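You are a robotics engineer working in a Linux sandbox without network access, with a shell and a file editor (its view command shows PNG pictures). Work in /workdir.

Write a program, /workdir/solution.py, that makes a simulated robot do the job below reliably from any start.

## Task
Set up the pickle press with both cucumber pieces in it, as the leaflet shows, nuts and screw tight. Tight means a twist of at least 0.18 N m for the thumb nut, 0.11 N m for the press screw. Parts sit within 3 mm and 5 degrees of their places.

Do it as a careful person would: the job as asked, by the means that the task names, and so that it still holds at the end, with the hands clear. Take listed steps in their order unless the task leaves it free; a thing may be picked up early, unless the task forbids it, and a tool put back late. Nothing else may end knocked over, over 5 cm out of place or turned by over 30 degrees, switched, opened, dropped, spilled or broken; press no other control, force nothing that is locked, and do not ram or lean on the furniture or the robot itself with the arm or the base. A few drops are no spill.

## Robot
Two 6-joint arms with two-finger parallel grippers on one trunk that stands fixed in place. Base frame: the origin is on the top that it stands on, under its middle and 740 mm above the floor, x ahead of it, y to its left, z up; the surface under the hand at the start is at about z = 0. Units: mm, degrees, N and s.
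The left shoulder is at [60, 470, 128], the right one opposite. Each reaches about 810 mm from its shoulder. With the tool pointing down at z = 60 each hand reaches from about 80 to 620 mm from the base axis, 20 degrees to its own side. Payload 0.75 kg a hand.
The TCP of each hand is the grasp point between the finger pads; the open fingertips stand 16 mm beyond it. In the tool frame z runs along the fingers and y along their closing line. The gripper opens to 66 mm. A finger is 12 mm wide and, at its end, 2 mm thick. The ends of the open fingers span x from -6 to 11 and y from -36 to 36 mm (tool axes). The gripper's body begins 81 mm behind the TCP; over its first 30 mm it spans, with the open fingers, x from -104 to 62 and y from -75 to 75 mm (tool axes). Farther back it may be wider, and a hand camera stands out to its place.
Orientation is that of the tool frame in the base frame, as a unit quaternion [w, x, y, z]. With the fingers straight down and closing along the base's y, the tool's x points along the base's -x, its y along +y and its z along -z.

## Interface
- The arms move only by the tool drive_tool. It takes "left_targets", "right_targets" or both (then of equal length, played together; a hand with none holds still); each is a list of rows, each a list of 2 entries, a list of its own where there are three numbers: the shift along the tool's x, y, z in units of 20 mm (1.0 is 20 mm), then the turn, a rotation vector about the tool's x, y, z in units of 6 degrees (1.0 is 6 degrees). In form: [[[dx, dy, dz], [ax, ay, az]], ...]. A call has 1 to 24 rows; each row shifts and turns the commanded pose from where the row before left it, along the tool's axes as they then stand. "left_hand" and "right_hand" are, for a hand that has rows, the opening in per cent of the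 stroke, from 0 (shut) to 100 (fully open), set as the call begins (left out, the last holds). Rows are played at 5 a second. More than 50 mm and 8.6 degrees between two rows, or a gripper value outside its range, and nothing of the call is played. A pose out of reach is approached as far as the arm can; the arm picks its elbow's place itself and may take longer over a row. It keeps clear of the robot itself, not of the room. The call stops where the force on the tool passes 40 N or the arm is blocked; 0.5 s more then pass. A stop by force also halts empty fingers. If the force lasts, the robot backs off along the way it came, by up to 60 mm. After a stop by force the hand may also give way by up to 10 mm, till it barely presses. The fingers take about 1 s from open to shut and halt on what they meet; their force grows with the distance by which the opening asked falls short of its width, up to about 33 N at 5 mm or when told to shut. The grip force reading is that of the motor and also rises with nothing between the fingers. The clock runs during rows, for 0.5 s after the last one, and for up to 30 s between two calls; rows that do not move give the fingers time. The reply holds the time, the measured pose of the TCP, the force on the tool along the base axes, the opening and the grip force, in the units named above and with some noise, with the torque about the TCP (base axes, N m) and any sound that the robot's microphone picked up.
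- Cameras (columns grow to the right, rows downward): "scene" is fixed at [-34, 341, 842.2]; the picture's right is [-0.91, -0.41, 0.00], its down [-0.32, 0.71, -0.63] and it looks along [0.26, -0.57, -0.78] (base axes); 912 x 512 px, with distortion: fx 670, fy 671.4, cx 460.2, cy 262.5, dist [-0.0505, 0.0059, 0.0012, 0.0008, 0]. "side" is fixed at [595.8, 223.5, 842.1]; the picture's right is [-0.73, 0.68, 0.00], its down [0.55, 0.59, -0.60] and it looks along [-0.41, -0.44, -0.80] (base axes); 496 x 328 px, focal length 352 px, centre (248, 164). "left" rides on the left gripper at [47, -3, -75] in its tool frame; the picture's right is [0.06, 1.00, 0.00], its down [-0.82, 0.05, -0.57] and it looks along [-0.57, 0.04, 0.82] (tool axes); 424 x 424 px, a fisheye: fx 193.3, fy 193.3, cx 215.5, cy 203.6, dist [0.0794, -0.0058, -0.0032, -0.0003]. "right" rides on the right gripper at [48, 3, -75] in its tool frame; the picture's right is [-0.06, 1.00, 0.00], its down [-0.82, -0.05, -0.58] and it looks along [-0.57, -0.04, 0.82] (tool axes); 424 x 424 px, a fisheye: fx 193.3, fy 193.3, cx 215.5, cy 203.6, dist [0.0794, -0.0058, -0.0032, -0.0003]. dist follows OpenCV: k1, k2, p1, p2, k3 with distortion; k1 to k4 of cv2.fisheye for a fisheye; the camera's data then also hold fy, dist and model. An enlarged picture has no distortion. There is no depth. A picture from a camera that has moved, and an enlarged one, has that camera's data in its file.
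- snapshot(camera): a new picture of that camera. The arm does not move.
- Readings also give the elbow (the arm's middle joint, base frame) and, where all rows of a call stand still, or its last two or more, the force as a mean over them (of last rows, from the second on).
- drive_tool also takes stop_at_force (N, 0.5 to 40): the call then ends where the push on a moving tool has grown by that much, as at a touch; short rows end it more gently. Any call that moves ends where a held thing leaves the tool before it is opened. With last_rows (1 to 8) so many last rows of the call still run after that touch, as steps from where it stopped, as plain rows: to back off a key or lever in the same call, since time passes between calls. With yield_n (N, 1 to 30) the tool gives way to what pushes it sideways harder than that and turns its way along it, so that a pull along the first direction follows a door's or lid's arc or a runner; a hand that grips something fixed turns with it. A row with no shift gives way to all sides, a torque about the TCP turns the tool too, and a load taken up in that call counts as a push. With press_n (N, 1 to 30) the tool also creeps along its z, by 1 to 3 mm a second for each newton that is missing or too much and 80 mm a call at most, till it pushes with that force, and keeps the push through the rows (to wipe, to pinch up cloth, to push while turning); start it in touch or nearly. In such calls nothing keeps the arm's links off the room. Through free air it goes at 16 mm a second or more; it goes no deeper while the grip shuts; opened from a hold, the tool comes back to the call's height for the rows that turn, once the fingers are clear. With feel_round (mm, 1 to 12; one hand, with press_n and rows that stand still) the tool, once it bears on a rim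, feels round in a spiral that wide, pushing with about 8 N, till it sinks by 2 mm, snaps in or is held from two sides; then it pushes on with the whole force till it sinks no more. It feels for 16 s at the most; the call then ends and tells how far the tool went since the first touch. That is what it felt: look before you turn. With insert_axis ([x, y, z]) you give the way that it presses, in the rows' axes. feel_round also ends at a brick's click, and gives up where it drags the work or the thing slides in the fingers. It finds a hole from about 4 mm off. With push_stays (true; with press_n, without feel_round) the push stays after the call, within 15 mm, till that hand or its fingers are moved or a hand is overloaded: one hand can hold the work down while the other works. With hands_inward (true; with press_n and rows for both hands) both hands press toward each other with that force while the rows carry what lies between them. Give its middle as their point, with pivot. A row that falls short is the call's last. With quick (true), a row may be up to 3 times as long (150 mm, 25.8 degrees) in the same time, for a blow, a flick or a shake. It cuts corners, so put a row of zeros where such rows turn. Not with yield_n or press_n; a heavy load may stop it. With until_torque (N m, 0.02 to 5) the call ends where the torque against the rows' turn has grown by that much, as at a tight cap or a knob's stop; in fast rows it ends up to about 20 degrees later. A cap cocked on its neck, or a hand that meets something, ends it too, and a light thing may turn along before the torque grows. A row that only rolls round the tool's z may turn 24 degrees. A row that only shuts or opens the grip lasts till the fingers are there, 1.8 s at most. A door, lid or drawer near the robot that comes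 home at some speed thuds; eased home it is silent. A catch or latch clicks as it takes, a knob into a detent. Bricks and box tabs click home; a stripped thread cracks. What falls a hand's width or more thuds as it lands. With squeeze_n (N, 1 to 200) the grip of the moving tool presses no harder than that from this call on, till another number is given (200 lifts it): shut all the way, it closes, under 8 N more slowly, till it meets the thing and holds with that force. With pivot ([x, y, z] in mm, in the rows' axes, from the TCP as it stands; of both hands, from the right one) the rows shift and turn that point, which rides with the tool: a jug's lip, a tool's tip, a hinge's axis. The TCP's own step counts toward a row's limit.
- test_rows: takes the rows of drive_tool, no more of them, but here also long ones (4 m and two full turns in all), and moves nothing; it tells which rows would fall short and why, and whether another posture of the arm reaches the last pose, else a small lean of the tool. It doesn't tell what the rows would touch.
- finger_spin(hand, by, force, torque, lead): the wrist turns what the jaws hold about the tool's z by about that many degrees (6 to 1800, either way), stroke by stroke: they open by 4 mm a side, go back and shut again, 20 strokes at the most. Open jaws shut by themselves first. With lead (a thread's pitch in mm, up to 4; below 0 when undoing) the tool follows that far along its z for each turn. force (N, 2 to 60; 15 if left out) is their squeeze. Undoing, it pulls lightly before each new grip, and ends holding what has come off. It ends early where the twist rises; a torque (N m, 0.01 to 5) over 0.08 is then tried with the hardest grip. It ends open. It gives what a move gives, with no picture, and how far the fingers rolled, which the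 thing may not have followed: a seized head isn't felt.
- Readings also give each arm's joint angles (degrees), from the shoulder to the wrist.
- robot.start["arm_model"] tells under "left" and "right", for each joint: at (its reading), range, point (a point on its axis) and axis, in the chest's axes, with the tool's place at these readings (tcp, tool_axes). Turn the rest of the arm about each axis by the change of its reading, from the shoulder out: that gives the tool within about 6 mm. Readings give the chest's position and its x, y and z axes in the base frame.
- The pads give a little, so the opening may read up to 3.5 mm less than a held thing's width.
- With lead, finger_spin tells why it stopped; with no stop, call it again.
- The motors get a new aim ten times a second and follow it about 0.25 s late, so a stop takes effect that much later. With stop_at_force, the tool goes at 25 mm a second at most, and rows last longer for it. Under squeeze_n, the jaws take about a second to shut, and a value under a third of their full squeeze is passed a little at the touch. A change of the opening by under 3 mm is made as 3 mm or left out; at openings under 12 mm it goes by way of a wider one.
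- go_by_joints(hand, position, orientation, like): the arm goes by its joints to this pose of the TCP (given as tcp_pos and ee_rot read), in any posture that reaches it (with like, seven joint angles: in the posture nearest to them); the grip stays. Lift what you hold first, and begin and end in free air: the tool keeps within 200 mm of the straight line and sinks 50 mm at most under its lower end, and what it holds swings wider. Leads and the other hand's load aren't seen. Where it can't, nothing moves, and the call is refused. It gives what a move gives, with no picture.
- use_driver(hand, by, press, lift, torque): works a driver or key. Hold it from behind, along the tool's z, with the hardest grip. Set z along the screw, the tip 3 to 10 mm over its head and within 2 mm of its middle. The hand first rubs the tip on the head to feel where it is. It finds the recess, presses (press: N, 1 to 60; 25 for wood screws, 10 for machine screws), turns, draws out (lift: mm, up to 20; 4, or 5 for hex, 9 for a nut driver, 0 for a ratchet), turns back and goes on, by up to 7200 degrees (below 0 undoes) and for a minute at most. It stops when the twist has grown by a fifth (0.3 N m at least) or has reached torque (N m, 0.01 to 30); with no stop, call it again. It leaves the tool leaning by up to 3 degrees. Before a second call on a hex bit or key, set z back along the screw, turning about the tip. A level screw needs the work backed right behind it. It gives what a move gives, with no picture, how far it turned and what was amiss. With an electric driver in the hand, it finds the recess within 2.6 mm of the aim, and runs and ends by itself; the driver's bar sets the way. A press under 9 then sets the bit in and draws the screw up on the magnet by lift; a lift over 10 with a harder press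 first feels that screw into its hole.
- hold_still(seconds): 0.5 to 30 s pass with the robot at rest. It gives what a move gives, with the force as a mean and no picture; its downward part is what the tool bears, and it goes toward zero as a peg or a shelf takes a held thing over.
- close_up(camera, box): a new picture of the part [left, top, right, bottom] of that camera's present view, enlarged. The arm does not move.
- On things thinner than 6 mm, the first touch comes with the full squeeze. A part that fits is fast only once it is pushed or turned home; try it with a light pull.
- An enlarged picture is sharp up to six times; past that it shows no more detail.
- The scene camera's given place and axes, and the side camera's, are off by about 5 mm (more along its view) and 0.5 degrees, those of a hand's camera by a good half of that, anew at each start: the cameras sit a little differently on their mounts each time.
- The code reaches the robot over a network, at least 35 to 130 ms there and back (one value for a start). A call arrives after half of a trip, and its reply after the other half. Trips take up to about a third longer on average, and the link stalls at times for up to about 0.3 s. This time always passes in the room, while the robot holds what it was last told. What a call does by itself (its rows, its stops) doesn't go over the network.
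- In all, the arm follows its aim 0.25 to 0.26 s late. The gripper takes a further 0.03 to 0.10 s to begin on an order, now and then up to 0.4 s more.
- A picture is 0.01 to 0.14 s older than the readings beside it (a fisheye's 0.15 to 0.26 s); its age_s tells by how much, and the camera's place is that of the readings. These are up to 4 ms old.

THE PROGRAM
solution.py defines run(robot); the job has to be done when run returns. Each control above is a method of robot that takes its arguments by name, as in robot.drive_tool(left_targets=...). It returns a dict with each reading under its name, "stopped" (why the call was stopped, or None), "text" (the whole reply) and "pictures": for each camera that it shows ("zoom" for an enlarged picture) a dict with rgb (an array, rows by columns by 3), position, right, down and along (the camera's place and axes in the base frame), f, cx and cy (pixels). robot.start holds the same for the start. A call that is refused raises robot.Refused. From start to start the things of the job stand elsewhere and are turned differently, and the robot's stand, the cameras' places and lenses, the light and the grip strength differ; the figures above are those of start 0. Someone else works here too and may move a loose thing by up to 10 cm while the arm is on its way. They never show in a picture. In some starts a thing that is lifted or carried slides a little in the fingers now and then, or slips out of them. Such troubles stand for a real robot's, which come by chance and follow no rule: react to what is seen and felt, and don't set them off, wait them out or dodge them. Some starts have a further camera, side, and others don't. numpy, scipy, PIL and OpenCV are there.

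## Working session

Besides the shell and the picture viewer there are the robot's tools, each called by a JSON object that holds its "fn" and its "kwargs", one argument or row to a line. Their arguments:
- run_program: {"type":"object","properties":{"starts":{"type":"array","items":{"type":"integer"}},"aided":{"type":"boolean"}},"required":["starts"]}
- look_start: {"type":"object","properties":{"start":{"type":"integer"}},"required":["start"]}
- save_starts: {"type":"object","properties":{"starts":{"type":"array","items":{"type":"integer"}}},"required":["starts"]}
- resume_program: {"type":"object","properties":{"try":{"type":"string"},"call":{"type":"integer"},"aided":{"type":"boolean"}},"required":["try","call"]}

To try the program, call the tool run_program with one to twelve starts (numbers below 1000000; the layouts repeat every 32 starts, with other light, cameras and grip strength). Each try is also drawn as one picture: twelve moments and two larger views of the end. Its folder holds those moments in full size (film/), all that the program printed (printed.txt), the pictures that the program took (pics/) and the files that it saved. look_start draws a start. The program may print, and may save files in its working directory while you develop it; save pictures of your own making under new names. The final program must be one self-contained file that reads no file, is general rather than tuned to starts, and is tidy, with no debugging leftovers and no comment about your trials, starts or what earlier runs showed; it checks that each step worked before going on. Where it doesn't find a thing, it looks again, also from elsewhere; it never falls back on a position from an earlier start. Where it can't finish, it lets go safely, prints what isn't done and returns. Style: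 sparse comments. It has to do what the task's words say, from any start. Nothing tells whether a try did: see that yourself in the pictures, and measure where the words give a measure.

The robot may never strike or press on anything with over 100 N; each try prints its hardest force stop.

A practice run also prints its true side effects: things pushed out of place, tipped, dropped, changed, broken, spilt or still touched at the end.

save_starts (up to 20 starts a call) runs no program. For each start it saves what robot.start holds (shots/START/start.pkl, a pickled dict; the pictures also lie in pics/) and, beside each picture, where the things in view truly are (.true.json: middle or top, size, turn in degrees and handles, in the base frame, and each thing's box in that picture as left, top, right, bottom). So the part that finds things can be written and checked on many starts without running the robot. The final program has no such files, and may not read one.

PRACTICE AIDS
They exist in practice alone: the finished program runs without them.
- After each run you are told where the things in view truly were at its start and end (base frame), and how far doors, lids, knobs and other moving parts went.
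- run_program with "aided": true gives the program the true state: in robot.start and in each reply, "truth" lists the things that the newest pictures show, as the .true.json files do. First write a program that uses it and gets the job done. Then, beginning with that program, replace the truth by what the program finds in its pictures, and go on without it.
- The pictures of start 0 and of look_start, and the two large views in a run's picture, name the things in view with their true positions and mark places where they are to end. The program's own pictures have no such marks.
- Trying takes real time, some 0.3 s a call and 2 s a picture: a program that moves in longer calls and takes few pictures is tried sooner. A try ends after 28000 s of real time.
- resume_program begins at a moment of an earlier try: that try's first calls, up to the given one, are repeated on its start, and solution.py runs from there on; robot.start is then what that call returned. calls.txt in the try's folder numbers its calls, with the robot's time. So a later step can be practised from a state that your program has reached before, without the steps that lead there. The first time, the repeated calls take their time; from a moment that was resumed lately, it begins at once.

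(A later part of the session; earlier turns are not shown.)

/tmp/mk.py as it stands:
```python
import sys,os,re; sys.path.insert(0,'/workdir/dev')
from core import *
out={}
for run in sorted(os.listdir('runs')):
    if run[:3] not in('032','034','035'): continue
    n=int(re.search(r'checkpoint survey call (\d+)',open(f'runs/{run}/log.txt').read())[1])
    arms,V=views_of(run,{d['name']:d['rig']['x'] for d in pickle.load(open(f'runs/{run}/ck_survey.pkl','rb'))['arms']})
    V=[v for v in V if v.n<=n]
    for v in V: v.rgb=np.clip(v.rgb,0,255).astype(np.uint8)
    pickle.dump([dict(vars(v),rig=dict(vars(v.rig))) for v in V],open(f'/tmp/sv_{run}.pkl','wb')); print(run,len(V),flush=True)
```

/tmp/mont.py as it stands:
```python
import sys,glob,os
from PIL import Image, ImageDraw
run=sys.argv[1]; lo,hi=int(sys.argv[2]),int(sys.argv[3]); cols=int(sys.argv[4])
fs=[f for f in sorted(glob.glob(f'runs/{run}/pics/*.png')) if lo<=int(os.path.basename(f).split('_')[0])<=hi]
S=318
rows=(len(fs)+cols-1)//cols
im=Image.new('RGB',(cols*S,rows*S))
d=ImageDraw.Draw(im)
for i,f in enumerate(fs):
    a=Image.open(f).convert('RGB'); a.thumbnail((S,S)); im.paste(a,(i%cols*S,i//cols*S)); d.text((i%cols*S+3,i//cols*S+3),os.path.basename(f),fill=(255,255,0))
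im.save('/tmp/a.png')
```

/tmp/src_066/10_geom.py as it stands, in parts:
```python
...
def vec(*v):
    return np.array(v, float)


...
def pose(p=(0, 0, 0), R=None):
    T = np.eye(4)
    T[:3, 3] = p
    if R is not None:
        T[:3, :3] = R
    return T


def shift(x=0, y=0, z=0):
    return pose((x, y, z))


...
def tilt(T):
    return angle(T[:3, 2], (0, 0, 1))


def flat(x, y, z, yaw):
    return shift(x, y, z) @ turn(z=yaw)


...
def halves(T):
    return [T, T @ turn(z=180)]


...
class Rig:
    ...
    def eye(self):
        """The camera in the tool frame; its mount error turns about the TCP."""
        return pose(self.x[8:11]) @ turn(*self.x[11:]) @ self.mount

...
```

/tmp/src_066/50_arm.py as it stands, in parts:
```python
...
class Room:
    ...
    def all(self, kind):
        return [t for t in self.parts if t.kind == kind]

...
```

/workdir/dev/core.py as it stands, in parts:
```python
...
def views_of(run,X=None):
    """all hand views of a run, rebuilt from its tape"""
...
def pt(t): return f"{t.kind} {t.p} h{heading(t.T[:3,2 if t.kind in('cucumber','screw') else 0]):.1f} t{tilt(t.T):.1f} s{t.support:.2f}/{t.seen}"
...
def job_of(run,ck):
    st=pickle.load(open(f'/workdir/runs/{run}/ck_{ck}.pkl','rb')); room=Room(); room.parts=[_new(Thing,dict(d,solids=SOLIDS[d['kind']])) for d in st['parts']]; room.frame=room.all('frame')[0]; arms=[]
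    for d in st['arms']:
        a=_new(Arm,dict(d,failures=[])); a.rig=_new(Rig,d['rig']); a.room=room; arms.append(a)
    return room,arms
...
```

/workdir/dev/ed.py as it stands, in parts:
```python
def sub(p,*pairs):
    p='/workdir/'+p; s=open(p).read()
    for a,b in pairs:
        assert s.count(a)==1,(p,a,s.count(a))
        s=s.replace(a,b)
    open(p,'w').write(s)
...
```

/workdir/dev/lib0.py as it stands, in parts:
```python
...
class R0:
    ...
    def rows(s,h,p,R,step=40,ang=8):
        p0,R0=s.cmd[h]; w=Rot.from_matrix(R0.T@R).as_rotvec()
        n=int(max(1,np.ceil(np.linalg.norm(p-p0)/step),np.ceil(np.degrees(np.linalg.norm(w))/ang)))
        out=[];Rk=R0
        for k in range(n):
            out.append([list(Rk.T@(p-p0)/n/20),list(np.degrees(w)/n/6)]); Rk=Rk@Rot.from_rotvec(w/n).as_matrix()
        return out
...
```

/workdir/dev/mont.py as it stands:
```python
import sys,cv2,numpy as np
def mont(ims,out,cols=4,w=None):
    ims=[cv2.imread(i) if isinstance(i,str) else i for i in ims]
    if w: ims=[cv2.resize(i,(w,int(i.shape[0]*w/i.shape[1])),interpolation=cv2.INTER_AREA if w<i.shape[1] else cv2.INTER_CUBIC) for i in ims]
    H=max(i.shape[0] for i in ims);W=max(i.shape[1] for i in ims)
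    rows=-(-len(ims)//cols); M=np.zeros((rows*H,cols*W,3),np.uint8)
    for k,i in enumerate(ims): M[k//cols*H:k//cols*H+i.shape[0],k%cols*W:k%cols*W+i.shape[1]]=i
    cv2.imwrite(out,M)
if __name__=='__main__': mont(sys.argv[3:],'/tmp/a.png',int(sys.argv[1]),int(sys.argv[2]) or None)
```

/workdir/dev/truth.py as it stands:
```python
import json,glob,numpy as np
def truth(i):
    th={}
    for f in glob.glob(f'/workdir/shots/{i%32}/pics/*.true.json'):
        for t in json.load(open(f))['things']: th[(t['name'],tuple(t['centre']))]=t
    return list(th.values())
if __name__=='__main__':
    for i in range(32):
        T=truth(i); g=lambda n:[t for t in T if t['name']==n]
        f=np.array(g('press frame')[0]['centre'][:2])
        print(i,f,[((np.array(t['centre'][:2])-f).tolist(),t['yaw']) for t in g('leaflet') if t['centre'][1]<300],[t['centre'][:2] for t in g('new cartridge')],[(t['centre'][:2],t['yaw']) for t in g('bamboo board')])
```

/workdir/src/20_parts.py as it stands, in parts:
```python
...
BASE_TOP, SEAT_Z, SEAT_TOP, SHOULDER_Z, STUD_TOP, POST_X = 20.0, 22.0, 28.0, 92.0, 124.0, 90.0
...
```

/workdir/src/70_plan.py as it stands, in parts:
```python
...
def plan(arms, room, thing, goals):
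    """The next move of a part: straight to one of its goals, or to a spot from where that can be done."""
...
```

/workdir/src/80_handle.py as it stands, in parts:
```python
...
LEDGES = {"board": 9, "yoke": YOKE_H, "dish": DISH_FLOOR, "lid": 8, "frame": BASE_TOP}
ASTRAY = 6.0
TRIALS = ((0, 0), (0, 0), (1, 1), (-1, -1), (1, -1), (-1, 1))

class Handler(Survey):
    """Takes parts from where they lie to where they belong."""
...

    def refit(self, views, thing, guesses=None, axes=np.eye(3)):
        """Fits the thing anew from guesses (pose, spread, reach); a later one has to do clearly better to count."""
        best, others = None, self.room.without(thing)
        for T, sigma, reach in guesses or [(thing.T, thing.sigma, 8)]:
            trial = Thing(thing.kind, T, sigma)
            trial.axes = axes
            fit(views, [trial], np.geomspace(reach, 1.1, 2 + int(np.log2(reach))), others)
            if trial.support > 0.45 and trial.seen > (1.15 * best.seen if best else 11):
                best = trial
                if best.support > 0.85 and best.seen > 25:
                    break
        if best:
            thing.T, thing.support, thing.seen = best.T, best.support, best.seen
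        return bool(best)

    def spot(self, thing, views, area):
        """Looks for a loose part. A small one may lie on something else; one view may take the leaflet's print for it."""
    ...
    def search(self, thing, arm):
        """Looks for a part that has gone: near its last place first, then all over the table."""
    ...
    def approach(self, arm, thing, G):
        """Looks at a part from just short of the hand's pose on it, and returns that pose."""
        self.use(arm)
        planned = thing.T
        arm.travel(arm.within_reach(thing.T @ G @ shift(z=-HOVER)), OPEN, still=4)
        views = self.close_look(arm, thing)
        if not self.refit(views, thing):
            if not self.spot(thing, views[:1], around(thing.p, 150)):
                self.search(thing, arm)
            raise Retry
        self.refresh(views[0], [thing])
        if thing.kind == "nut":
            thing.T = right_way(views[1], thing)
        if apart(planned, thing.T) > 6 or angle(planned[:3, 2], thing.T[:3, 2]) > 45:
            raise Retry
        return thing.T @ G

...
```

```bash
cd /workdir && python3 dev/show.py 069_start69 4 187 188 200 201 205 206 222 226; sed -n '/INJECT/,$p' runs/069_start69/log.txt | grep "refit" | cut -c1-170 | head -20; grep -n "def scan" -A32 src/40_find.py src/30_fit.py | cut -c1-170; python3 - <<'E'
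import glob,re,collections
n=0;bad=[];rows=[]
for f in sorted(glob.glob('/workdir/runs/0[3-6]*/log.txt')):
    if '/069' in f: continue
    kind=None;first=True
    for l in open(f):
        m=re.search(r'PLAN (\w+)',l)
        if m: kind=m.group(1)
        m=re.search(r'lower #\d+ \[(.*?)\]',l)
        if m and kind=='yoke':
            o=[float(x) for x in m.group(1).split()]; n+=1
            if o[2]>4: bad.append((f.split('/')[-2],o[2]))
        m=re.search(r'inspect .* off \[(.*?)\] yoke .* s([\d.]+)/',l)
        if m:
            o=[float(x) for x in m.group(1).split()]; rows.append((f.split('/')[-2],o,float(m.group(2))))
print(n,bad); print(len(rows))
for r in rows:
    if abs(r[1][4])>2 or r[2]<0.62: print(r)
E
```

```text
[187, 188, 200, 201, 205, 206, 222, 226]
[ 316.4]   refit #174 False yoke [ 244.84 -107.68   -0.32] h77.6 t0.1 s0.94/2352
[ 320.5]   refit #177 True yoke [ 227.59 -207.88    0.32] h77.0 t0.0 s0.55/204
[ 323.6]   refit #180 True yoke [ 227.61 -208.61    0.6 ] h77.0 t0.0 s0.58/197
[ 334.3]   refit #188 True yoke [ 399.98 -122.24  158.38] h89.3 t6.7 s0.51/125
[ 334.3]   refit #188 True frame [ 397.12 -121.19   -0.28] h89.9 t0.1 s0.92/101
[ 352.2]   refit #201 True yoke [ 397.62 -116.01  119.22] h89.6 t5.7 s0.51/113
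[ 359.3]   refit #206 True yoke [ 397.12 -116.17  138.8 ] h89.7 t3.7 s0.59/130
[ 359.3]   refit #206 True frame [ 397.33 -121.2    -0.27] h89.9 t0.1 s0.96/87
[ 383.4]   refit #223 True frame [ 397.72 -124.84   -0.25] h89.4 t0.1 s0.88/147
[ 383.4]   refit #223 False yoke [ 395.5  -118.24  100.61] h89.0 t0.7 s0.59/130
[ 387.4]   refit #225 True frame [ 397.49 -125.12    0.28] h89.5 t0.1 s0.87/168
[ 387.4]   refit #227 False yoke [ 395.5  -118.24  100.61] h89.0 t0.7 s0.59/130
src/30_fit.py:78:def scan(view, thing, others, reach, step, yaws=(0,)):
src/30_fit.py-79-    """The thing's pose, shifted and turned on its floor, in which its edges best meet those of the picture."""
src/30_fit.py-80-    groups = [g for g in thing.edges(view.origin) if g[3] in LOOKS]
src/30_fit.py-81-    local, outward = (np.vstack([g[k] for g in groups]) for k in (0, 2))
src/30_fit.py-82-    looks = np.vstack([np.tile(np.float32(LOOKS[g[3]]), (len(g[0]), 1)) for g in groups])
src/30_fit.py-83-    keep = np.flatnonzero(~hidden(apply(thing.T, local), view.origin, thing, others))
src/30_fit.py-84-    keep, best = keep[::1 + len(keep) // 70], (0, thing.T)
src/30_fit.py-85-    shifts = np.mgrid[-reach:reach + 0.1:step, -reach:reach + 0.1:step, 0:1].reshape(3, -1).T
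src/30_fit.py-86-    for yaw in yaws if len(keep) else ():
src/30_fit.py-87-        T = nudge(thing.T, vec(0, 0, 0, 0, 0, yaw))
src/30_fit.py-88-        inner, outer = (view.project(apply(T, local[keep] + s * outward[keep]) + shifts[:, None]) for s in (-step, step))
src/30_fit.py-89-        rise = ((sample(view.rgb, outer) - sample(view.rgb, inner)) * looks[keep]).sum(-1)
src/30_fit.py-90-        score = (np.clip(rise, -10, 35) * (view.shows(inner) & view.shows(outer))).sum(1)
src/30_fit.py-91-        best = max(best, (score.max(), pose(shifts[score.argmax()]) @ T), key=lambda b: b[0])
src/30_fit.py-92-    return best[1]
src/30_fit.py-93-
src/30_fit.py-94-
src/30_fit.py-95-def misses(m):
src/30_fit.py-96-    return ((m["view"].project(apply(m["thing"].T, m["local"])) - m["target"]) * m["normal"]).sum(1)
src/30_fit.py-97-
src/30_fit.py-98-
src/30_fit.py-99-def fit(views, things, reaches, others=(), calibrate=False):
src/30_fit.py-100-    """Moves the things (and, if asked, the cameras) until their edges lie on those of the pictures."""
src/30_fit.py-101-    loose = list(views) if calibrate else []
src/30_fit.py-102-    rigs = list({id(v.rig): v.rig for v in loose}.values())
src/30_fit.py-103-    at, size = {}, 0
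src/30_fit.py-104-    for item in list(things) + loose + rigs:
src/30_fit.py-105-        at[id(item)] = slice(size, size + (14 if isinstance(item, Rig) else 6))
src/30_fit.py-106-        size = at[id(item)].stop
src/30_fit.py-107-    begin = [t.T for t in things]
src/30_fit.py-108-    sigma = np.concatenate([t.sigma for t in things] + [SLACK] * len(loose) + [r.sigma for r in rigs])
src/30_fit.py-109-    axes = np.eye(size)
src/30_fit.py-110-    for t in things:
174 [('035_start87', 32.59), ('049_start132', 32.87), ('051_start146', 31.36), ('051_start146', 31.52), ('053_start600025', 33.5), ('061_start148', 34.62), ('061_start148', 33.28), ('061_start148', 32.2), ('061_start148', 31.85), ('061_start148', 31.05), ('061_start160', 32.02), ('064_start163', 34.02), ('066_start190', 30.74), ('066_start210', 32.5), ('067_start168', 10.05)]
175
('034_start73', [-3.17, -0.3, 2.39, 0.02, -5.42, 0.06], 0.76)
('046_start113', [0.98, 0.25, 0.67, -0.04, -2.07, 0.01], 0.83)
('049_start132', [0.91, 0.14, 1.84, -0.49, -2.67, 0.08], 0.77)
('049_start132', [0.68, 0.18, 2.33, -0.72, -2.83, 0.05], 0.69)
('051_start137', [-4.29, -0.03, 4.0, 0.02, -10.01, 0.08], 0.8)
('053_start600025', [-0.99, 0.04, 1.89, -0.24, -2.58, -0.12], 0.78)
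('059_start149', [-1.14, 0.28, 1.86, 0.03, -2.16, 0.19], 0.86)
('060_start168', [1.18, 0.57, 1.3, -0.2, -2.36, 0.45], 0.84)
('061_start148', [0.44, 0.18, 4.35, -0.73, -2.12, 0.08], 0.87)
('061_start148', [0.33, 0.05, 4.45, -0.81, -3.09, -0.19], 0.68)
('064_start163', [0.22, 0.3, -0.38, -0.23, -2.22, 0.23], 0.86)
('064_start163', [-0.34, 0.16, 1.24, -0.61, -2.56, -0.01], 0.78)
('065_start171', [-0.06, 0.28, 1.09, -0.39, -2.28, 0.3], 0.78)
('067_start168', [-2.64, 0.42, 5.86, -1.47, -17.17, -0.01], 0.75)
('067_start214', [0.39, 0.48, 3.06, -0.37, -2.98, 0.08], 0.71)
```

View /tmp/a.png

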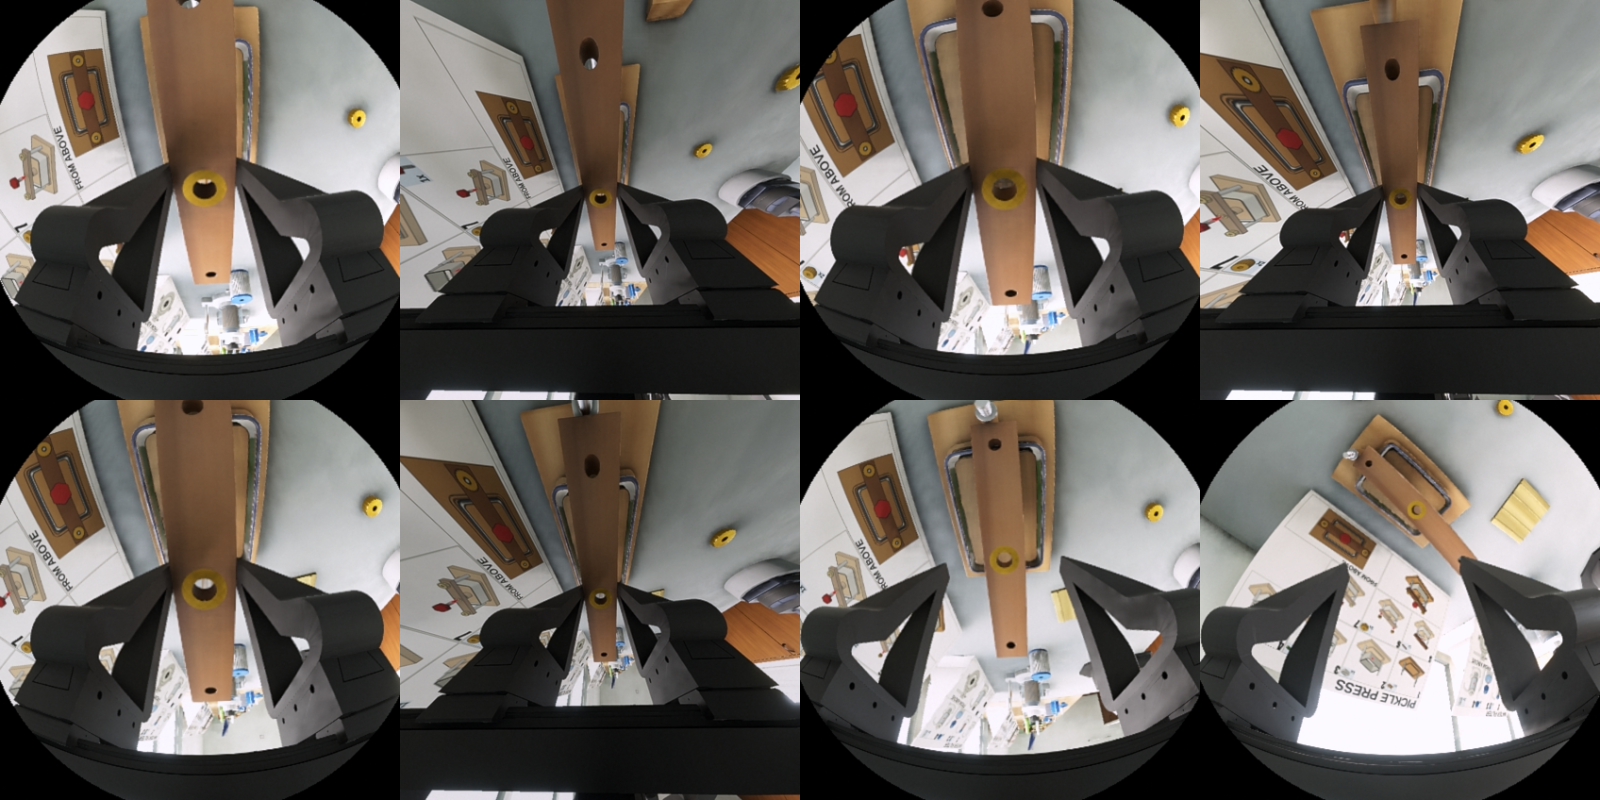

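```bash
cd /workdir && python3 dev/show.py 069_start69 3 173 174 176 177 179 180; cat src/40_find.py | cut -c1-170; sed -n 60,100p dev/core.py
```

```text
[173, 174, 176, 177, 179, 180]


# ---------------------------------------------------------------- finding things

TABLE = (-60, 620, -620, 440)

# colour, height at which it shows, length, width, corner radius, turn after which it looks the same
PATTERNS = {
    "frame": ("wood", 16, 226, 132, 2, 180), "yoke": ("wood", 12, 216, 36, 1, 180), "lid": ("wood", 6, 118, 74, 8, 180),
    "stand": ("wood", 15, 51, 51, 1, 90), "board": ("straw", 6, 100, 112, 1, 180), "nut": ("brass", 11, 28, 28, 14, 0),
    "cucumber": ("green", 15, 98, 30, 4, 180), "screw": ("red", 21, 25, 41, 5, 180), "cartridge": ("blue", 75, 54, 54, 27, 0),
    "dish": ("bead", DISH_H - 1.5, DISH_L - 3, DISH_W - 3, 8.5, 180),
}


def colour_maps(view):
    """How much each pixel looks like each material, and which pixels show the table's things at all."""
    if view.colours is None:
        hue, sat, val = cv2.split(cv2.cvtColor(view.rgb / 255, cv2.COLOR_RGB2HSV))
        hue = (hue + 60) % 360 - 60

        def over(v, level, soft):
            return np.clip((v - level) / soft + 0.5, 0, 1)

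        def shade(low, high, saturation):
            return over(hue, low, 4) * over(-hue, -high, 4) * over(sat, saturation, 0.1) * over(val, 0.2, 0.1)

        size = 2 * int(max(2, view.f[0] / 80)) + 1
        red, blue = view.rgb[..., 0], view.rgb[..., 2]
        dark, cool = (cv2.morphologyEx(v, cv2.MORPH_BLACKHAT, np.ones((size, size))) for v in (red, red - blue))
        bead = over(dark, 12, 12) * over(cool, 5, 6) * over(blue - red, -10, 10)
        maps = dict(
            wood=shade(16, 40, 0.2), brass=shade(39, 60, 0.55), green=shade(72, 140, 0.22), red=shade(-18, 12, 0.35),
            straw=shade(41, 64, 0.22), blue=shade(190, 220, 0.42), bead=cv2.dilate(bead, np.ones((2, 2))),
            clear=(view.mask == 0) & ((val > 0.24) | (sat > 0.35)))
        view.colours = {name: np.uint8(share * 255) for name, share in maps.items()}
    return view.colours


def plan_view(views, colour, cells):
    """The share of a colour at these points, over all the views, and where any view sees them."""
    total = weight = np.zeros(cells.shape[:2], np.float32)
    for view in views:
        uv, maps, ray = view.project(cells), colour_maps(view), view.origin - cells
        steep = np.clip(unit(ray)[..., 2] - 0.45, 0, 1)
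        w = view.inside(uv) * (sample(maps["clear"], uv) / 255) * steep * view.f[0] / norm(ray, axis=-1)
        total, weight = total + w * sample(maps[colour], uv) / 255, weight + w
    return np.float32(total / (weight + 1e-6)), np.float32(weight > 0.01)


def candidates(kind, views, others, area, floor, count):
    """The likeliest places of a thing that lies on this floor: (score, x, y, yaw)."""
    colour, height, length, width, r, period = PATTERNS[kind]
    cell = 2.5 if kind == "dish" else np.clip(length / 30, 2.5, 5)
    x, y = np.meshgrid(np.arange(area[0], area[1], cell), np.arange(area[2], area[3], cell), indexing="ij")
    cells = np.dstack([x, y, np.full_like(x, floor + height)])
    share, seen = plan_view(views, colour, cells)
    for other in others:
        if other.kind in PATTERNS and other.kind != "dish" and floor < 1 and other.p[2] < 30:
            level = cells * (1, 1, 0) + (0, 0, other.p[2] + (other.kind not in ("cucumber", "screw")))
            if other.kind != "board" or kind == "nut":
                seen *= other.distance(level) > 1
    half = int((np.hypot(length, width) / 2 + 14) / cell)
    grid = np.dstack([*np.mgrid[-half:half + 1, -half:half + 1] * cell, np.zeros((2 * half + 1,) * 2)])
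    best, turned = np.full_like(share, -1), np.zeros_like(share)
    for yaw in np.arange(0, period or 1, 5 if length > 100 else 9):
        d = prism_distance(apply(turn(z=-yaw), grid), (length, width, r, -999, 999, 0, 0))
        inner, outer = (np.abs(d) < 2.2, np.abs(np.abs(d) - 9) < 3) if kind == "dish" else (d < -1, np.abs(d - 8) < 4)
        (a, na), (b, nb) = ([cv2.filter2D(m, -1, np.float32(k / k.sum()), borderType=cv2.BORDER_CONSTANT)
                             for m in (share * seen, seen)] for k in (inner, outer))
        score = a / np.maximum(na, 0.7) - b / np.maximum(nb, 0.3)
        turned[score > best] = yaw
        best = np.maximum(best, score)
    out = []
    while len(out) < count and best.max() > 0.15:
        i = np.unravel_index(best.argmax(), best.shape)
        out.append((best[i], x[i], y[i], turned[i]))
        best[np.hypot(x - x[i], y - y[i]) < max(0.7 * min(length, width), 0.3 * length)] = -1
    return out


def lying(kind, x, y, floor, yaw, fallen):
    """The ways in which a thing may lie whose colour shows at this place."""
    if kind == "nut" and fallen:
        ways = [(flat(x, y, floor, yaw), RESTING)] + [
            (flat(x, y, floor + 13, way) @ turn(y=90) @ shift(z=-9), RESTING) for way in range(0, 360, 30)]
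    elif kind == "yoke" and fallen:
        ways = [(flat(x, y, floor, yaw), RESTING), (flat(x, y, floor + 17, yaw) @ inv(ON_EDGE), RESTING)]
    elif kind == "cucumber":
        ways = [(flat(x, y, floor + CUCUMBER_R + 1, yaw) @ turn(y=90), vec(30, 30, 3, 4, 4, 20))]
    elif kind == "screw":
        ways = [(flat(x, y, floor + 21, yaw + flip) @ turn(y=-lean), vec(30, 30, 1, 1.5, 1.5, 20))
                for flip in (0, 180) for lean in (90, 68)] + [(shift(x, y, floor + KNOB_HALF) @ turn(x=180), RESTING)]
    else:
        ways = [(flat(x, y, floor, yaw), RESTING)]
    return [Thing(kind, T, sigma) for T, sigma in ways]


def best_views(views, thing, count):
    def worth(view):
        uv = view.project(thing.p + np.mgrid[-1:2, -1:2, 0:1].reshape(3, -1).T * min(PATTERNS[thing.kind][2:4]) / 2)
        return view.shows(uv).mean() * view.f[0] / norm(view.origin - thing.p) * unit(view.origin - thing.p)[2]
    return sorted(views, key=worth, reverse=True)[:count]


def find(kind, views, others=(), area=TABLE, floor=0.0, count=4, fallen=False):
    """Things of this kind whose outlines fit the views, the most convincing first."""
    found = []
    for score, x, y, yaw in candidates(kind, views, others, area, floor, count):
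        ways = lying(kind, x, y, floor, yaw, fallen)
        for thing in ways:
            fit(best_views(views, thing, 4), [thing], (8, 4, 2), others)
            if kind == "nut" and thing.support > 0.75:
                break
        thing = max(ways, key=lambda t: t.support * (t.seen if kind == "screw" else 1))
        thing.score = score
        if thing.support > 0.35 and thing.seen >= 12 and norm(thing.p[:2] - (x, y)) < 20:
            found.append(thing)
    return sorted(found, key=lambda t: -t.score * t.support)


def right_way(view, nut):
    """The pose of a nut that lies flat, turned over if need be: only its underside shows the round hub."""
    middle = apply(nut.T, (0, 0, NUT_H / 2))
    if 45 < tilt(nut.T) < 135 or unit(view.origin - middle)[2] < 0.75:
        return nut.T
    r, a = np.mgrid[6.3:10.5:0.3, 0:2 * np.pi:0.036]
    face = sample(view.rgb, view.project(middle + np.dstack([r * np.cos(a), r * np.sin(a), 0 * r + NUT_H / 2])))
    hub = np.abs(np.diff(face, axis=0)).mean() > 1.35 * np.abs(np.diff(face, axis=1)).mean()
    return nut.T if hub == (tilt(nut.T) > 90) else nut.T @ shift(z=NUT_H) @ turn(x=180)
        try: X=pickle.load(open(f'/workdir/runs/{run}/rigs.pkl','rb'))
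        except FileNotFoundError: X={}
    for h in X: arms[h].rig.x=np.array(X[h])
    for h in arms: arms[h].read(Tp[0][2])
    for n,(name,k,r) in enumerate([x for x in Tp[1:] if 'refused' not in x[2]],1+n0):
        if 'right_tcp_pos' in r:
            for h in arms:
                if h+'_targets' in k or k.get('hand')==h: arms[h].read(r)
        if name in('snapshot','close_up') and 'pictures' in r:
            h=k['camera']; p=dec(list(r['pictures'].values())[0]); a=arms.get(h)
            v=View(p,a.rig,a.q,a.width,a.gain if name=='close_up' else None) if a else View(p)
            if a: a.gain=v.gain
            v.n,v.cam,v.zoom=n,h,name=='close_up'; V.append(v)
    return arms,V
class Replay:
    """hands back a run's replies in order"""
    class Refused(Exception): pass
    def __init__(s,run):
        s.T=tape(run); s.n=0; s.start=s.dec(s.T[0][2])
    def dec(s,r): return dict(r,pictures={c:dict(p,rgb=cv2.imdecode(p['rgb'],1)) for c,p in r['pictures'].items()})
    def __getattr__(s,name):
        def call(**k):
            s.n+=1
            while name!='drive_tool' and s.T[s.n][0]=='drive_tool': s.n+=1
            if name=='drive_tool' and s.T[s.n][0]!=name: s.n-=1; return s.last
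            assert s.T[s.n][0]==name,(s.n,name,s.T[s.n][0]); r=s.dec(s.T[s.n][2])
            if name=='drive_tool': s.last=r
            return r
        return call
def pt(t): return f"{t.kind} {t.p} h{heading(t.T[:3,2 if t.kind in('cucumber','screw') else 0]):.1f} t{tilt(t.T):.1f} s{t.support:.2f}/{t.seen}"
def survey_views(run):
    """the views of a run's survey (saved by /tmp/mk.py) and the parts that it found"""
    new=lambda c,d:(lambda o:(vars(o).update(d),o)[1])(c.__new__(c))
    V=[new(View,dict(d,rgb=np.float32(d['rgb']),rig=new(Rig,d['rig']))) for d in pickle.load(open(f'/tmp/sv_{run}.pkl','rb'))]
    P=[new(Thing,dict(d,solids=SOLIDS[d['kind']])) for d in pickle.load(open(f'/workdir/runs/{run}/ck_survey.pkl','rb'))['parts']]
    return V,P
_new=lambda c,d:(lambda o:(vars(o).update(d),o)[1])(c.__new__(c))
def job_of(run,ck):
    st=pickle.load(open(f'/workdir/runs/{run}/ck_{ck}.pkl','rb')); room=Room(); room.parts=[_new(Thing,dict(d,solids=SOLIDS[d['kind']])) for d in st['parts']]; room.frame=room.all('frame')[0]; arms=[]
    for d in st['arms']:
        a=_new(Arm,dict(d,failures=[])); a.rig=_new(Rig,d['rig']); a.room=room; arms.append(a)
```

View /tmp/a.png

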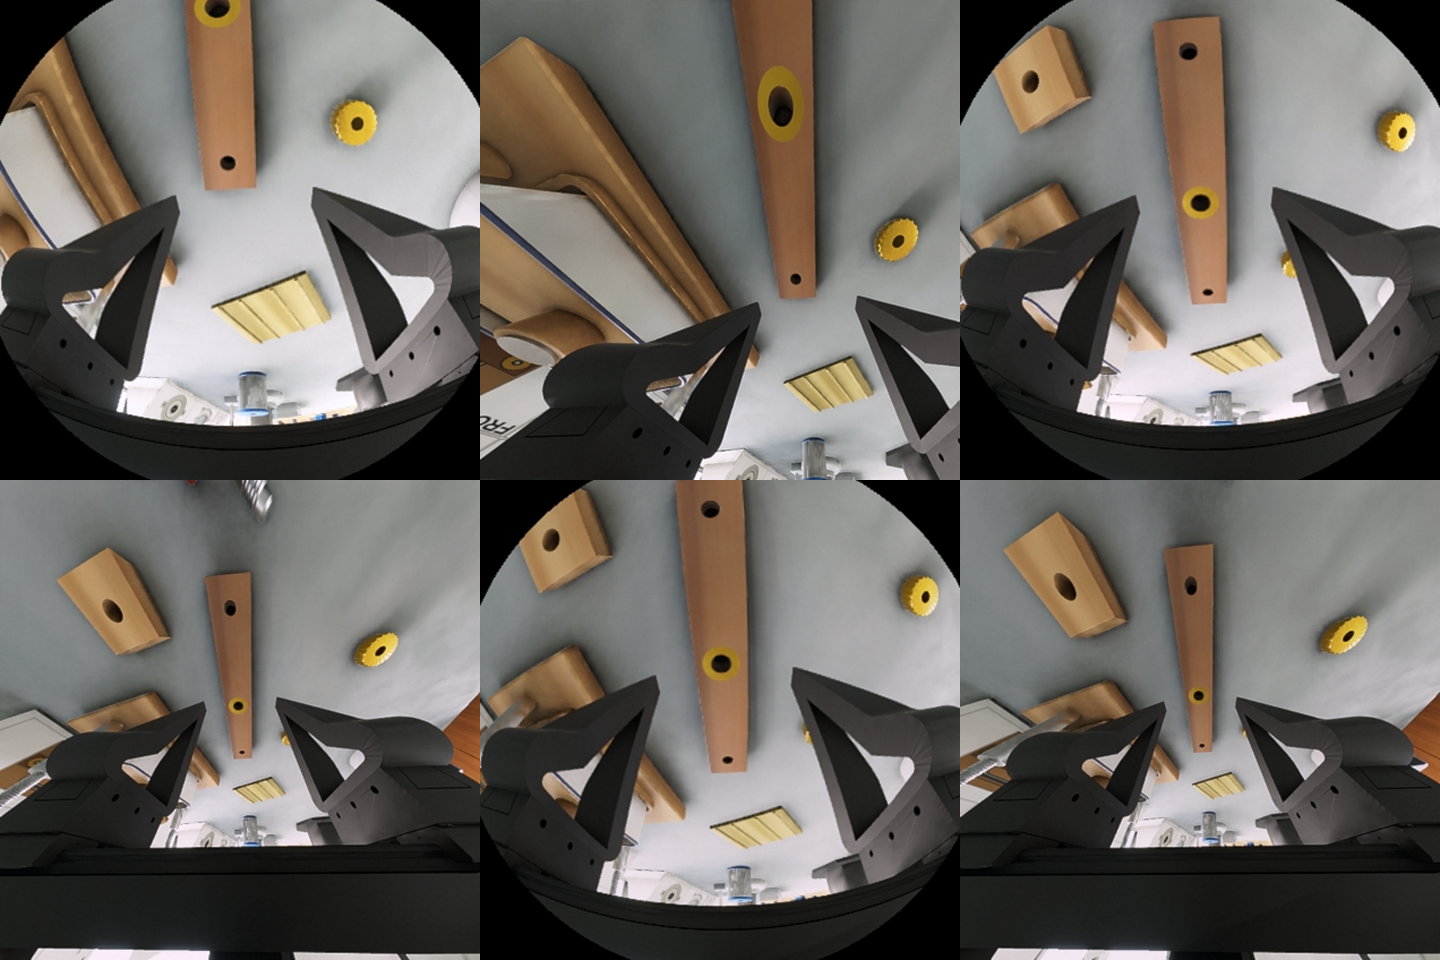

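```bash
cd /workdir && cp -r src /tmp/src_069 && PYTHONPATH=dev python3 - <<'E'
from ed import sub
sub('src/80_handle.py',
('''ASTRAY = 6.0
''','''LENGTHWISE = {"yoke": vec(14, 0, 0), "cucumber": vec(0, 0, 14)}  # their flanks fit anywhere along this
ASTRAY = 6.0
'''),
('''        if not self.refit(views, thing):
            if not self.spot(''','''        ways = np.outer((0, 1, -1, 2, -2, 3, -3), LENGTHWISE[thing.kind]) if thing.kind in LENGTHWISE else [vec(0, 0, 0)]
        if not self.refit(views, thing, [(thing.T @ pose(way), thing.sigma, 8) for way in ways]):
            if not self.spot('''),
('''    def refit(self, views, thing, guesses=None, axes=np.eye(3)):''','''    def refit(self, views, thing, guesses, axes=np.eye(3)):'''),
('''in guesses or [(thing.T, thing.sigma, 8)]:''','''in guesses:'''))
E
grep -n "self.refit(" src/*.py | cut -c1-150; sed -n 100,130p dev/core.py
cat > /tmp/t1.py <<'E'
import sys; sys.path.insert(0,'/workdir/dev')
from core import *
run='069_start69'
arms,V=views_of(run); job=job_of(run,'lay_lid'); V={v.n:v for v in V}
print(type(job))
H=Handler.__new__(Handler); H.room=job[1] if isinstance(job,tuple) and isinstance(job[1],Room) else job[0] if isinstance(job,tuple) else job.room
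yoke=H.room.all('yoke')[0]
for ns,T in (((176,177),flat(224.7,-219.4,0,76.9)),((179,180),flat(227.6,-207.9,0,77))):
    yoke.T=T; t=time.time()
    ways=np.outer((0,1,-1,2,-2,3,-3),LENGTHWISE['yoke'])
    print(H.refit([V[n] for n in ns],yoke,[(yoke.T@pose(w),yoke.sigma,8) for w in ways]),pt(yoke),time.time()-t)
E
python3 /tmp/t1.py
```

```text
src/80_handle.py:96:        if not self.refit(views, thing, [(thing.T @ pose(way), thing.sigma, 8) for way in ways]):
src/80_handle.py:161:        seen = self.refit(views, thing, [(thing.T, IN_HAND, 3)] * firm + pivoted, arm.T[:3, :3])
src/80_handle.py:228:        sure = self.refit(views, mark, [(guess, FOLLOW, 6)]) and mark.support > support and mark.seen > seen
src/80_handle.py:304:        seen = self.refit(views, thing, [(frame.T @ place, sigma, 8), (thing.T, ASKEW, 12)])
src/80_handle.py:308:            if not (self.refit(views, thing, [(frame.T @ place, sigma, 8), (thing.T, ASKEW, 12)]) or seen):
src/85_thread.py:42:        seen = self.refit([view], thing, [(before, ON_THREAD, 4), (scanned, ON_THREAD, 3)])
src/90_steps.py:48:        if not (self.refit(views, piece, beds) and piece.support > 0.62):
src/90_steps.py:50:            if not self.refit(views, piece, [(sunk, ROLLED, 8), (before, ASKEW, 12)]):
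src/90_steps.py:157:                elif self.refit(views, dish, [(dish.T, SEATED, 4)]):
src/90_steps.py:159:                    if self.refit(views, lid, [(dish.T @ shift(x, y, LID_Z), SEATED, 3) for x, y in spots]):
        a=_new(Arm,dict(d,failures=[])); a.rig=_new(Rig,d['rig']); a.room=room; arms.append(a)
    return room,arms
def view_from(path,arm,width=66.0,gain=None):
    """a view from a run's pics folder, with the arm (rig) of another run of the same start"""
    import json; p=dict(json.load(open(path+'.json')),rgb=cv2.imread(path+'.png')[...,::-1])
    return View(p,arm.rig,joints(arm.shoulder,camera_pose(p)@inv(arm.rig.mount)),width,gain)
<class 'tuple'>
True yoke [ 232.49 -186.76    0.37] h77.0 t0.1 s0.99/382 0.3200204372406006
True yoke [ 232.7  -186.89    0.44] h76.9 t0.1 s0.99/374 0.1559751033782959
```

```bash
cd /workdir && grep -n "dish" runs/039_start97/log.txt | head -12 | cut -c1-200; cat > /tmp/t2.py <<'E'
import sys,os; sys.path.insert(0,'/workdir/dev')
from core import *
seen={}
for d in sorted(glob.glob('/workdir/runs/0[56]*_start*'),reverse=True):
    run=os.path.basename(d); lay=int(run.split('start')[1])%32
    if lay not in seen and os.path.exists(d+'/ck_survey.pkl'): seen[lay]=run
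old=grips_of
for lay in sorted(seen):
    room,arms=job_of(seen[lay],'survey'); room.home=room.frame.p; dish=room.all('dish')[0]; out=[]
    for extra in (0,5,9):
        def grips_of(t):
            gs=old(t); return [g._replace(cost=g.cost+extra*(abs((g.G@shift(z=16))[0,3])>12 and abs(g.G[1,3])>30)) for g in gs]
        m=plan(arms,room,dish,halves(room.frame.T@shift(z=SEAT_Z)))
        out.append(f'{m.arm.name[0]} fin={int(m.final)} c{m.cost:5.1f} lean{180-tilt(dish.T@m.grip.G):3.0f} x{(m.grip.G@shift(z=16))[0,3]:4.0f}')
    print(lay,seen[lay],' | '.join(out))
E
python3 /tmp/t2.py
```

```text
13:[  87.2] dish [319.36 173.     0.84] h60.4 t0.1 s0.85/887 TRUE [323.0, 177.0, 25.0] -119.0 0 0.48
16:[ 109.1] PLAN dish [319.36 173.     0.84] left final=True cost 1.0 lean 0 G [ 0. 41. 42.] goal [290.25 -73.59  21.92] tilt 0>0
17:[ 117.2]   refit #51 True dish [320.76 173.55   0.72] h60.5 t0.0 s0.99/168 TRUE [323.0, 177.0, 25.0] -119.0 0
21:[ 132.0]   refit #60 True dish [290.14 -63.16  47.85] h89.4 t20.4 s0.89/85 TRUE [294.0, -69.0, 70.0] -90.0 20
22:[ 132.0]   inspect #60 w 2.7 off [14.2   0.16 -0.15  0.54 23.15 -0.05] dish [290.14 -63.16  47.85] h89.4 t20.4 s0.89/85 TRUE [294.0, -69.0, 70.0] -90.0 20
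28:[ 152.2]   refit #75 True dish [290.88 -72.25  22.23] h89.3 t0.2 s0.98/180 TRUE [295.0, -69.0, 47.0] -90.0 0
30:[ 153.2] == checkpoint seat_dish call 76
0 069_start64 r fin=1 c  5.0 lean 16 x   1 | r fin=1 c  5.0 lean 16 x   1 | r fin=1 c  5.0 lean 16 x   1
1 069_start65 l fin=1 c  1.0 lean  0 x   0 | l fin=1 c  1.0 lean  0 x   0 | l fin=1 c  1.0 lean  0 x   0
2 069_start66 l fin=1 c  2.6 lean  0 x  20 | l fin=1 c  2.6 lean  0 x  20 | l fin=1 c  2.6 lean  0 x  20
3 069_start67 l fin=1 c  7.0 lean 16 x -19 | l fin=1 c  7.0 lean 16 x -19 | l fin=1 c  7.0 lean 16 x -19
4 067_start196 l fin=1 c  5.4 lean 16 x  -1 | l fin=1 c  5.4 lean 16 x  -1 | l fin=1 c  5.4 lean 16 x  -1
5 069_start69 l fin=1 c  9.0 lean 28 x  -2 | l fin=1 c  9.0 lean 28 x  -2 | l fin=1 c  9.0 lean 28 x  -2
6 069_start70 l fin=1 c  7.0 lean 16 x  19 | l fin=1 c  7.0 lean 16 x  19 | l fin=1 c  7.0 lean 16 x  19
7 069_start71 l fin=1 c  4.0 lean  0 x -20 | l fin=1 c  4.0 lean  0 x -20 | l fin=1 c  4.0 lean  0 x -20
8 069_start72 l fin=1 c  3.4 lean  0 x  20 | l fin=1 c  3.4 lean  0 x  20 | l fin=1 c  3.4 lean  0 x  20
9 069_start73 r fin=1 c  1.1 lean  0 x   0 | r fin=1 c  1.1 lean  0 x   0 | r fin=1 c  1.1 lean  0 x   0
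10 069_start74 l fin=1 c  3.1 lean  0 x  20 | l fin=1 c  3.1 lean  0 x  20 | l fin=1 c  3.1 lean  0 x  20
11 069_start75 r fin=1 c  7.1 lean 16 x -19 | r fin=1 c  7.1 lean 16 x -19 | r fin=1 c  7.1 lean 16 x -19
12 069_start76 l fin=1 c  9.1 lean 28 x  -2 | l fin=1 c  9.1 lean 28 x  -2 | l fin=1 c  9.1 lean 28 x  -2
13 065_start173 l fin=1 c  2.9 lean  0 x  20 | l fin=1 c  2.9 lean  0 x  20 | l fin=1 c  2.9 lean  0 x  20
14 051_start142 l fin=1 c  3.1 lean  0 x  20 | l fin=1 c  3.1 lean  0 x  20 | l fin=1 c  3.1 lean  0 x  20
15 051_start143 l fin=1 c  2.8 lean  0 x  20 | l fin=1 c  2.8 lean  0 x  20 | l fin=1 c  2.8 lean  0 x  20
16 051_start144 r fin=1 c  4.8 lean 16 x   1 | r fin=1 c  4.8 lean 16 x   1 | r fin=1 c  4.8 lean 16 x   1
17 064_start177 l fin=1 c  7.2 lean 16 x  19 | l fin=1 c  7.2 lean 16 x  19 | l fin=1 c  7.2 lean 16 x  19
18 067_start146 l fin=1 c  5.3 lean 16 x  -1 | l fin=1 c  5.3 lean 16 x  -1 | l fin=1 c  5.3 lean 16 x  -1
19 065_start115 l fin=1 c  2.6 lean  0 x  20 | l fin=1 c  2.6 lean  0 x  20 | l fin=1 c  2.6 lean  0 x  20
20 067_start212 l fin=1 c  4.7 lean 16 x  -1 | l fin=1 c  4.7 lean 16 x  -1 | l fin=1 c  4.7 lean 16 x  -1
21 059_start149 l fin=1 c  2.6 lean  0 x  20 | l fin=1 c  2.6 lean  0 x  20 | l fin=1 c  2.6 lean  0 x  20
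22 067_start214 l fin=1 c  5.2 lean 16 x  -1 | l fin=1 c  5.2 lean 16 x  -1 | l fin=1 c  5.2 lean 16 x  -1
23 059_start151 l fin=1 c 14.0 lean 28 x  -2 | l fin=1 c 14.0 lean 28 x  -2 | l fin=1 c 14.0 lean 28 x  -2
24 067_start152 l fin=1 c  9.1 lean 28 x   2 | l fin=1 c  9.1 lean 28 x   2 | l fin=1 c  9.1 lean 28 x   2
25 066_start185 l fin=1 c  2.8 lean  0 x  20 | l fin=1 c  2.8 lean  0 x  20 | l fin=1 c  2.8 lean  0 x  20
26 067_start700026 l fin=1 c  9.5 lean 28 x   2 | l fin=1 c  9.5 lean 28 x   2 | l fin=1 c  9.5 lean 28 x   2
27 066_start187 l fin=1 c  6.9 lean 16 x  -1 | l fin=1 c  6.9 lean 16 x  -1 | l fin=1 c  6.9 lean 16 x  -1
28 066_start188 l fin=1 c  4.5 lean  0 x  20 | l fin=1 c  4.5 lean  0 x  20 | l fin=1 c  4.5 lean  0 x  20
29 066_start189 r fin=1 c  7.5 lean 16 x  19 | r fin=1 c  7.5 lean 16 x  19 | r fin=1 c  7.5 lean 16 x  19
30 066_start190 l fin=1 c  9.2 lean 28 x  -2 | l fin=1 c  9.2 lean 28 x  -2 | l fin=1 c  9.2 lean 28 x  -2
31 066_start191 l fin=1 c  9.3 lean 28 x  -2 | l fin=1 c  9.3 lean 28 x  -2 | l fin=1 c  9.3 lean 28 x  -2
```

```bash
cd /workdir && sed -i 's/^        m=plan(/        import core; core.grips_of=grips_of; m=plan(/; s/for extra in (0,5,9)/for extra in (0,3,5,9)/' /tmp/t2.py && python3 /tmp/t2.py | grep -v "x *-\?[012] |.*x *-\?[012] |.*x *-\?[012] |"; sed -n 17,22p runs/039_start97/log.txt | cut -c1-200
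```

```text
2 069_start66 l fin=1 c  2.6 lean  0 x  20 | l fin=1 c  4.8 lean 16 x  -1 | l fin=1 c  4.8 lean 16 x  -1 | l fin=1 c  4.8 lean 16 x  -1
3 069_start67 l fin=1 c  7.0 lean 16 x -19 | l fin=1 c  8.3 lean 16 x   1 | l fin=1 c  8.3 lean 16 x   1 | l fin=1 c  8.3 lean 16 x   1
6 069_start70 l fin=1 c  7.0 lean 16 x  19 | l fin=1 c  8.5 lean 16 x  -1 | l fin=1 c  8.5 lean 16 x  -1 | l fin=1 c  8.5 lean 16 x  -1
7 069_start71 l fin=1 c  4.0 lean  0 x -20 | l fin=1 c  5.8 lean 16 x  -1 | l fin=1 c  5.8 lean 16 x  -1 | l fin=1 c  5.8 lean 16 x  -1
8 069_start72 l fin=1 c  3.4 lean  0 x  20 | l fin=1 c  4.9 lean 16 x  -1 | l fin=1 c  4.9 lean 16 x  -1 | l fin=1 c  4.9 lean 16 x  -1
10 069_start74 l fin=1 c  3.1 lean  0 x  20 | l fin=1 c  4.6 lean 16 x  -1 | l fin=1 c  4.6 lean 16 x  -1 | l fin=1 c  4.6 lean 16 x  -1
11 069_start75 r fin=1 c  7.1 lean 16 x -19 | r fin=1 c  9.2 lean 28 x   2 | r fin=1 c  9.2 lean 28 x   2 | r fin=1 c  9.2 lean 28 x   2
13 065_start173 l fin=1 c  2.9 lean  0 x  20 | l fin=1 c  4.9 lean 16 x  -1 | l fin=1 c  4.9 lean 16 x  -1 | l fin=1 c  4.9 lean 16 x  -1
14 051_start142 l fin=1 c  3.1 lean  0 x  20 | l fin=1 c  5.4 lean 16 x  -1 | l fin=1 c  5.4 lean 16 x  -1 | l fin=1 c  5.4 lean 16 x  -1
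15 051_start143 l fin=1 c  2.8 lean  0 x  20 | l fin=1 c  5.8 lean  0 x  20 | l fin=1 c  6.4 lean 16 x  -1 | l fin=1 c  6.4 lean 16 x  -1
17 064_start177 l fin=1 c  7.2 lean 16 x  19 | l fin=1 c  9.4 lean 28 x  -2 | l fin=1 c  9.4 lean 28 x  -2 | l fin=1 c  9.4 lean 28 x  -2
19 065_start115 l fin=1 c  2.6 lean  0 x  20 | l fin=1 c  4.6 lean 16 x  -1 | l fin=1 c  4.6 lean 16 x  -1 | l fin=1 c  4.6 lean 16 x  -1
21 059_start149 l fin=1 c  2.6 lean  0 x  20 | l fin=1 c  4.8 lean 16 x  -1 | l fin=1 c  4.8 lean 16 x  -1 | l fin=1 c  4.8 lean 16 x  -1
25 066_start185 l fin=1 c  2.8 lean  0 x  20 | l fin=1 c  5.0 lean 16 x  -1 | l fin=1 c  5.0 lean 16 x  -1 | l fin=1 c  5.0 lean 16 x  -1
28 066_start188 l fin=1 c  4.5 lean  0 x  20 | l fin=1 c  5.9 lean 16 x  -1 | l fin=1 c  5.9 lean 16 x  -1 | l fin=1 c  5.9 lean 16 x  -1
29 066_start189 r fin=1 c  7.5 lean 16 x  19 | l fin=1 c  9.1 lean 28 x  -2 | l fin=1 c  9.1 lean 28 x  -2 | l fin=1 c  9.1 lean 28 x  -2
[ 117.2]   refit #51 True dish [320.76 173.55   0.72] h60.5 t0.0 s0.99/168 TRUE [323.0, 177.0, 25.0] -119.0 0
[ 122.5]   settle [ 1.02 -1.48  0.77] -> [-2.23  1.4  -1.46  0.28  0.18  0.02] 2 False
[ 122.5]   sink True [-2.23  1.4  -1.46] F [-2.3  3.4  0.2]
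[ 123.9]   picked #56 w 2.7 off [ 0.44 -0.15  1.3   0.21  0.15 -0.02]
[ 132.0]   refit #60 True dish [290.14 -63.16  47.85] h89.4 t20.4 s0.89/85 TRUE [294.0, -69.0, 70.0] -90.0 20
[ 132.0]   inspect #60 w 2.7 off [14.2   0.16 -0.15  0.54 23.15 -0.05] dish [290.14 -63.16  47.85] h89.4 t20.4 s0.89/85 TRUE [294.0, -69.0, 70.0] -90.0 20
```

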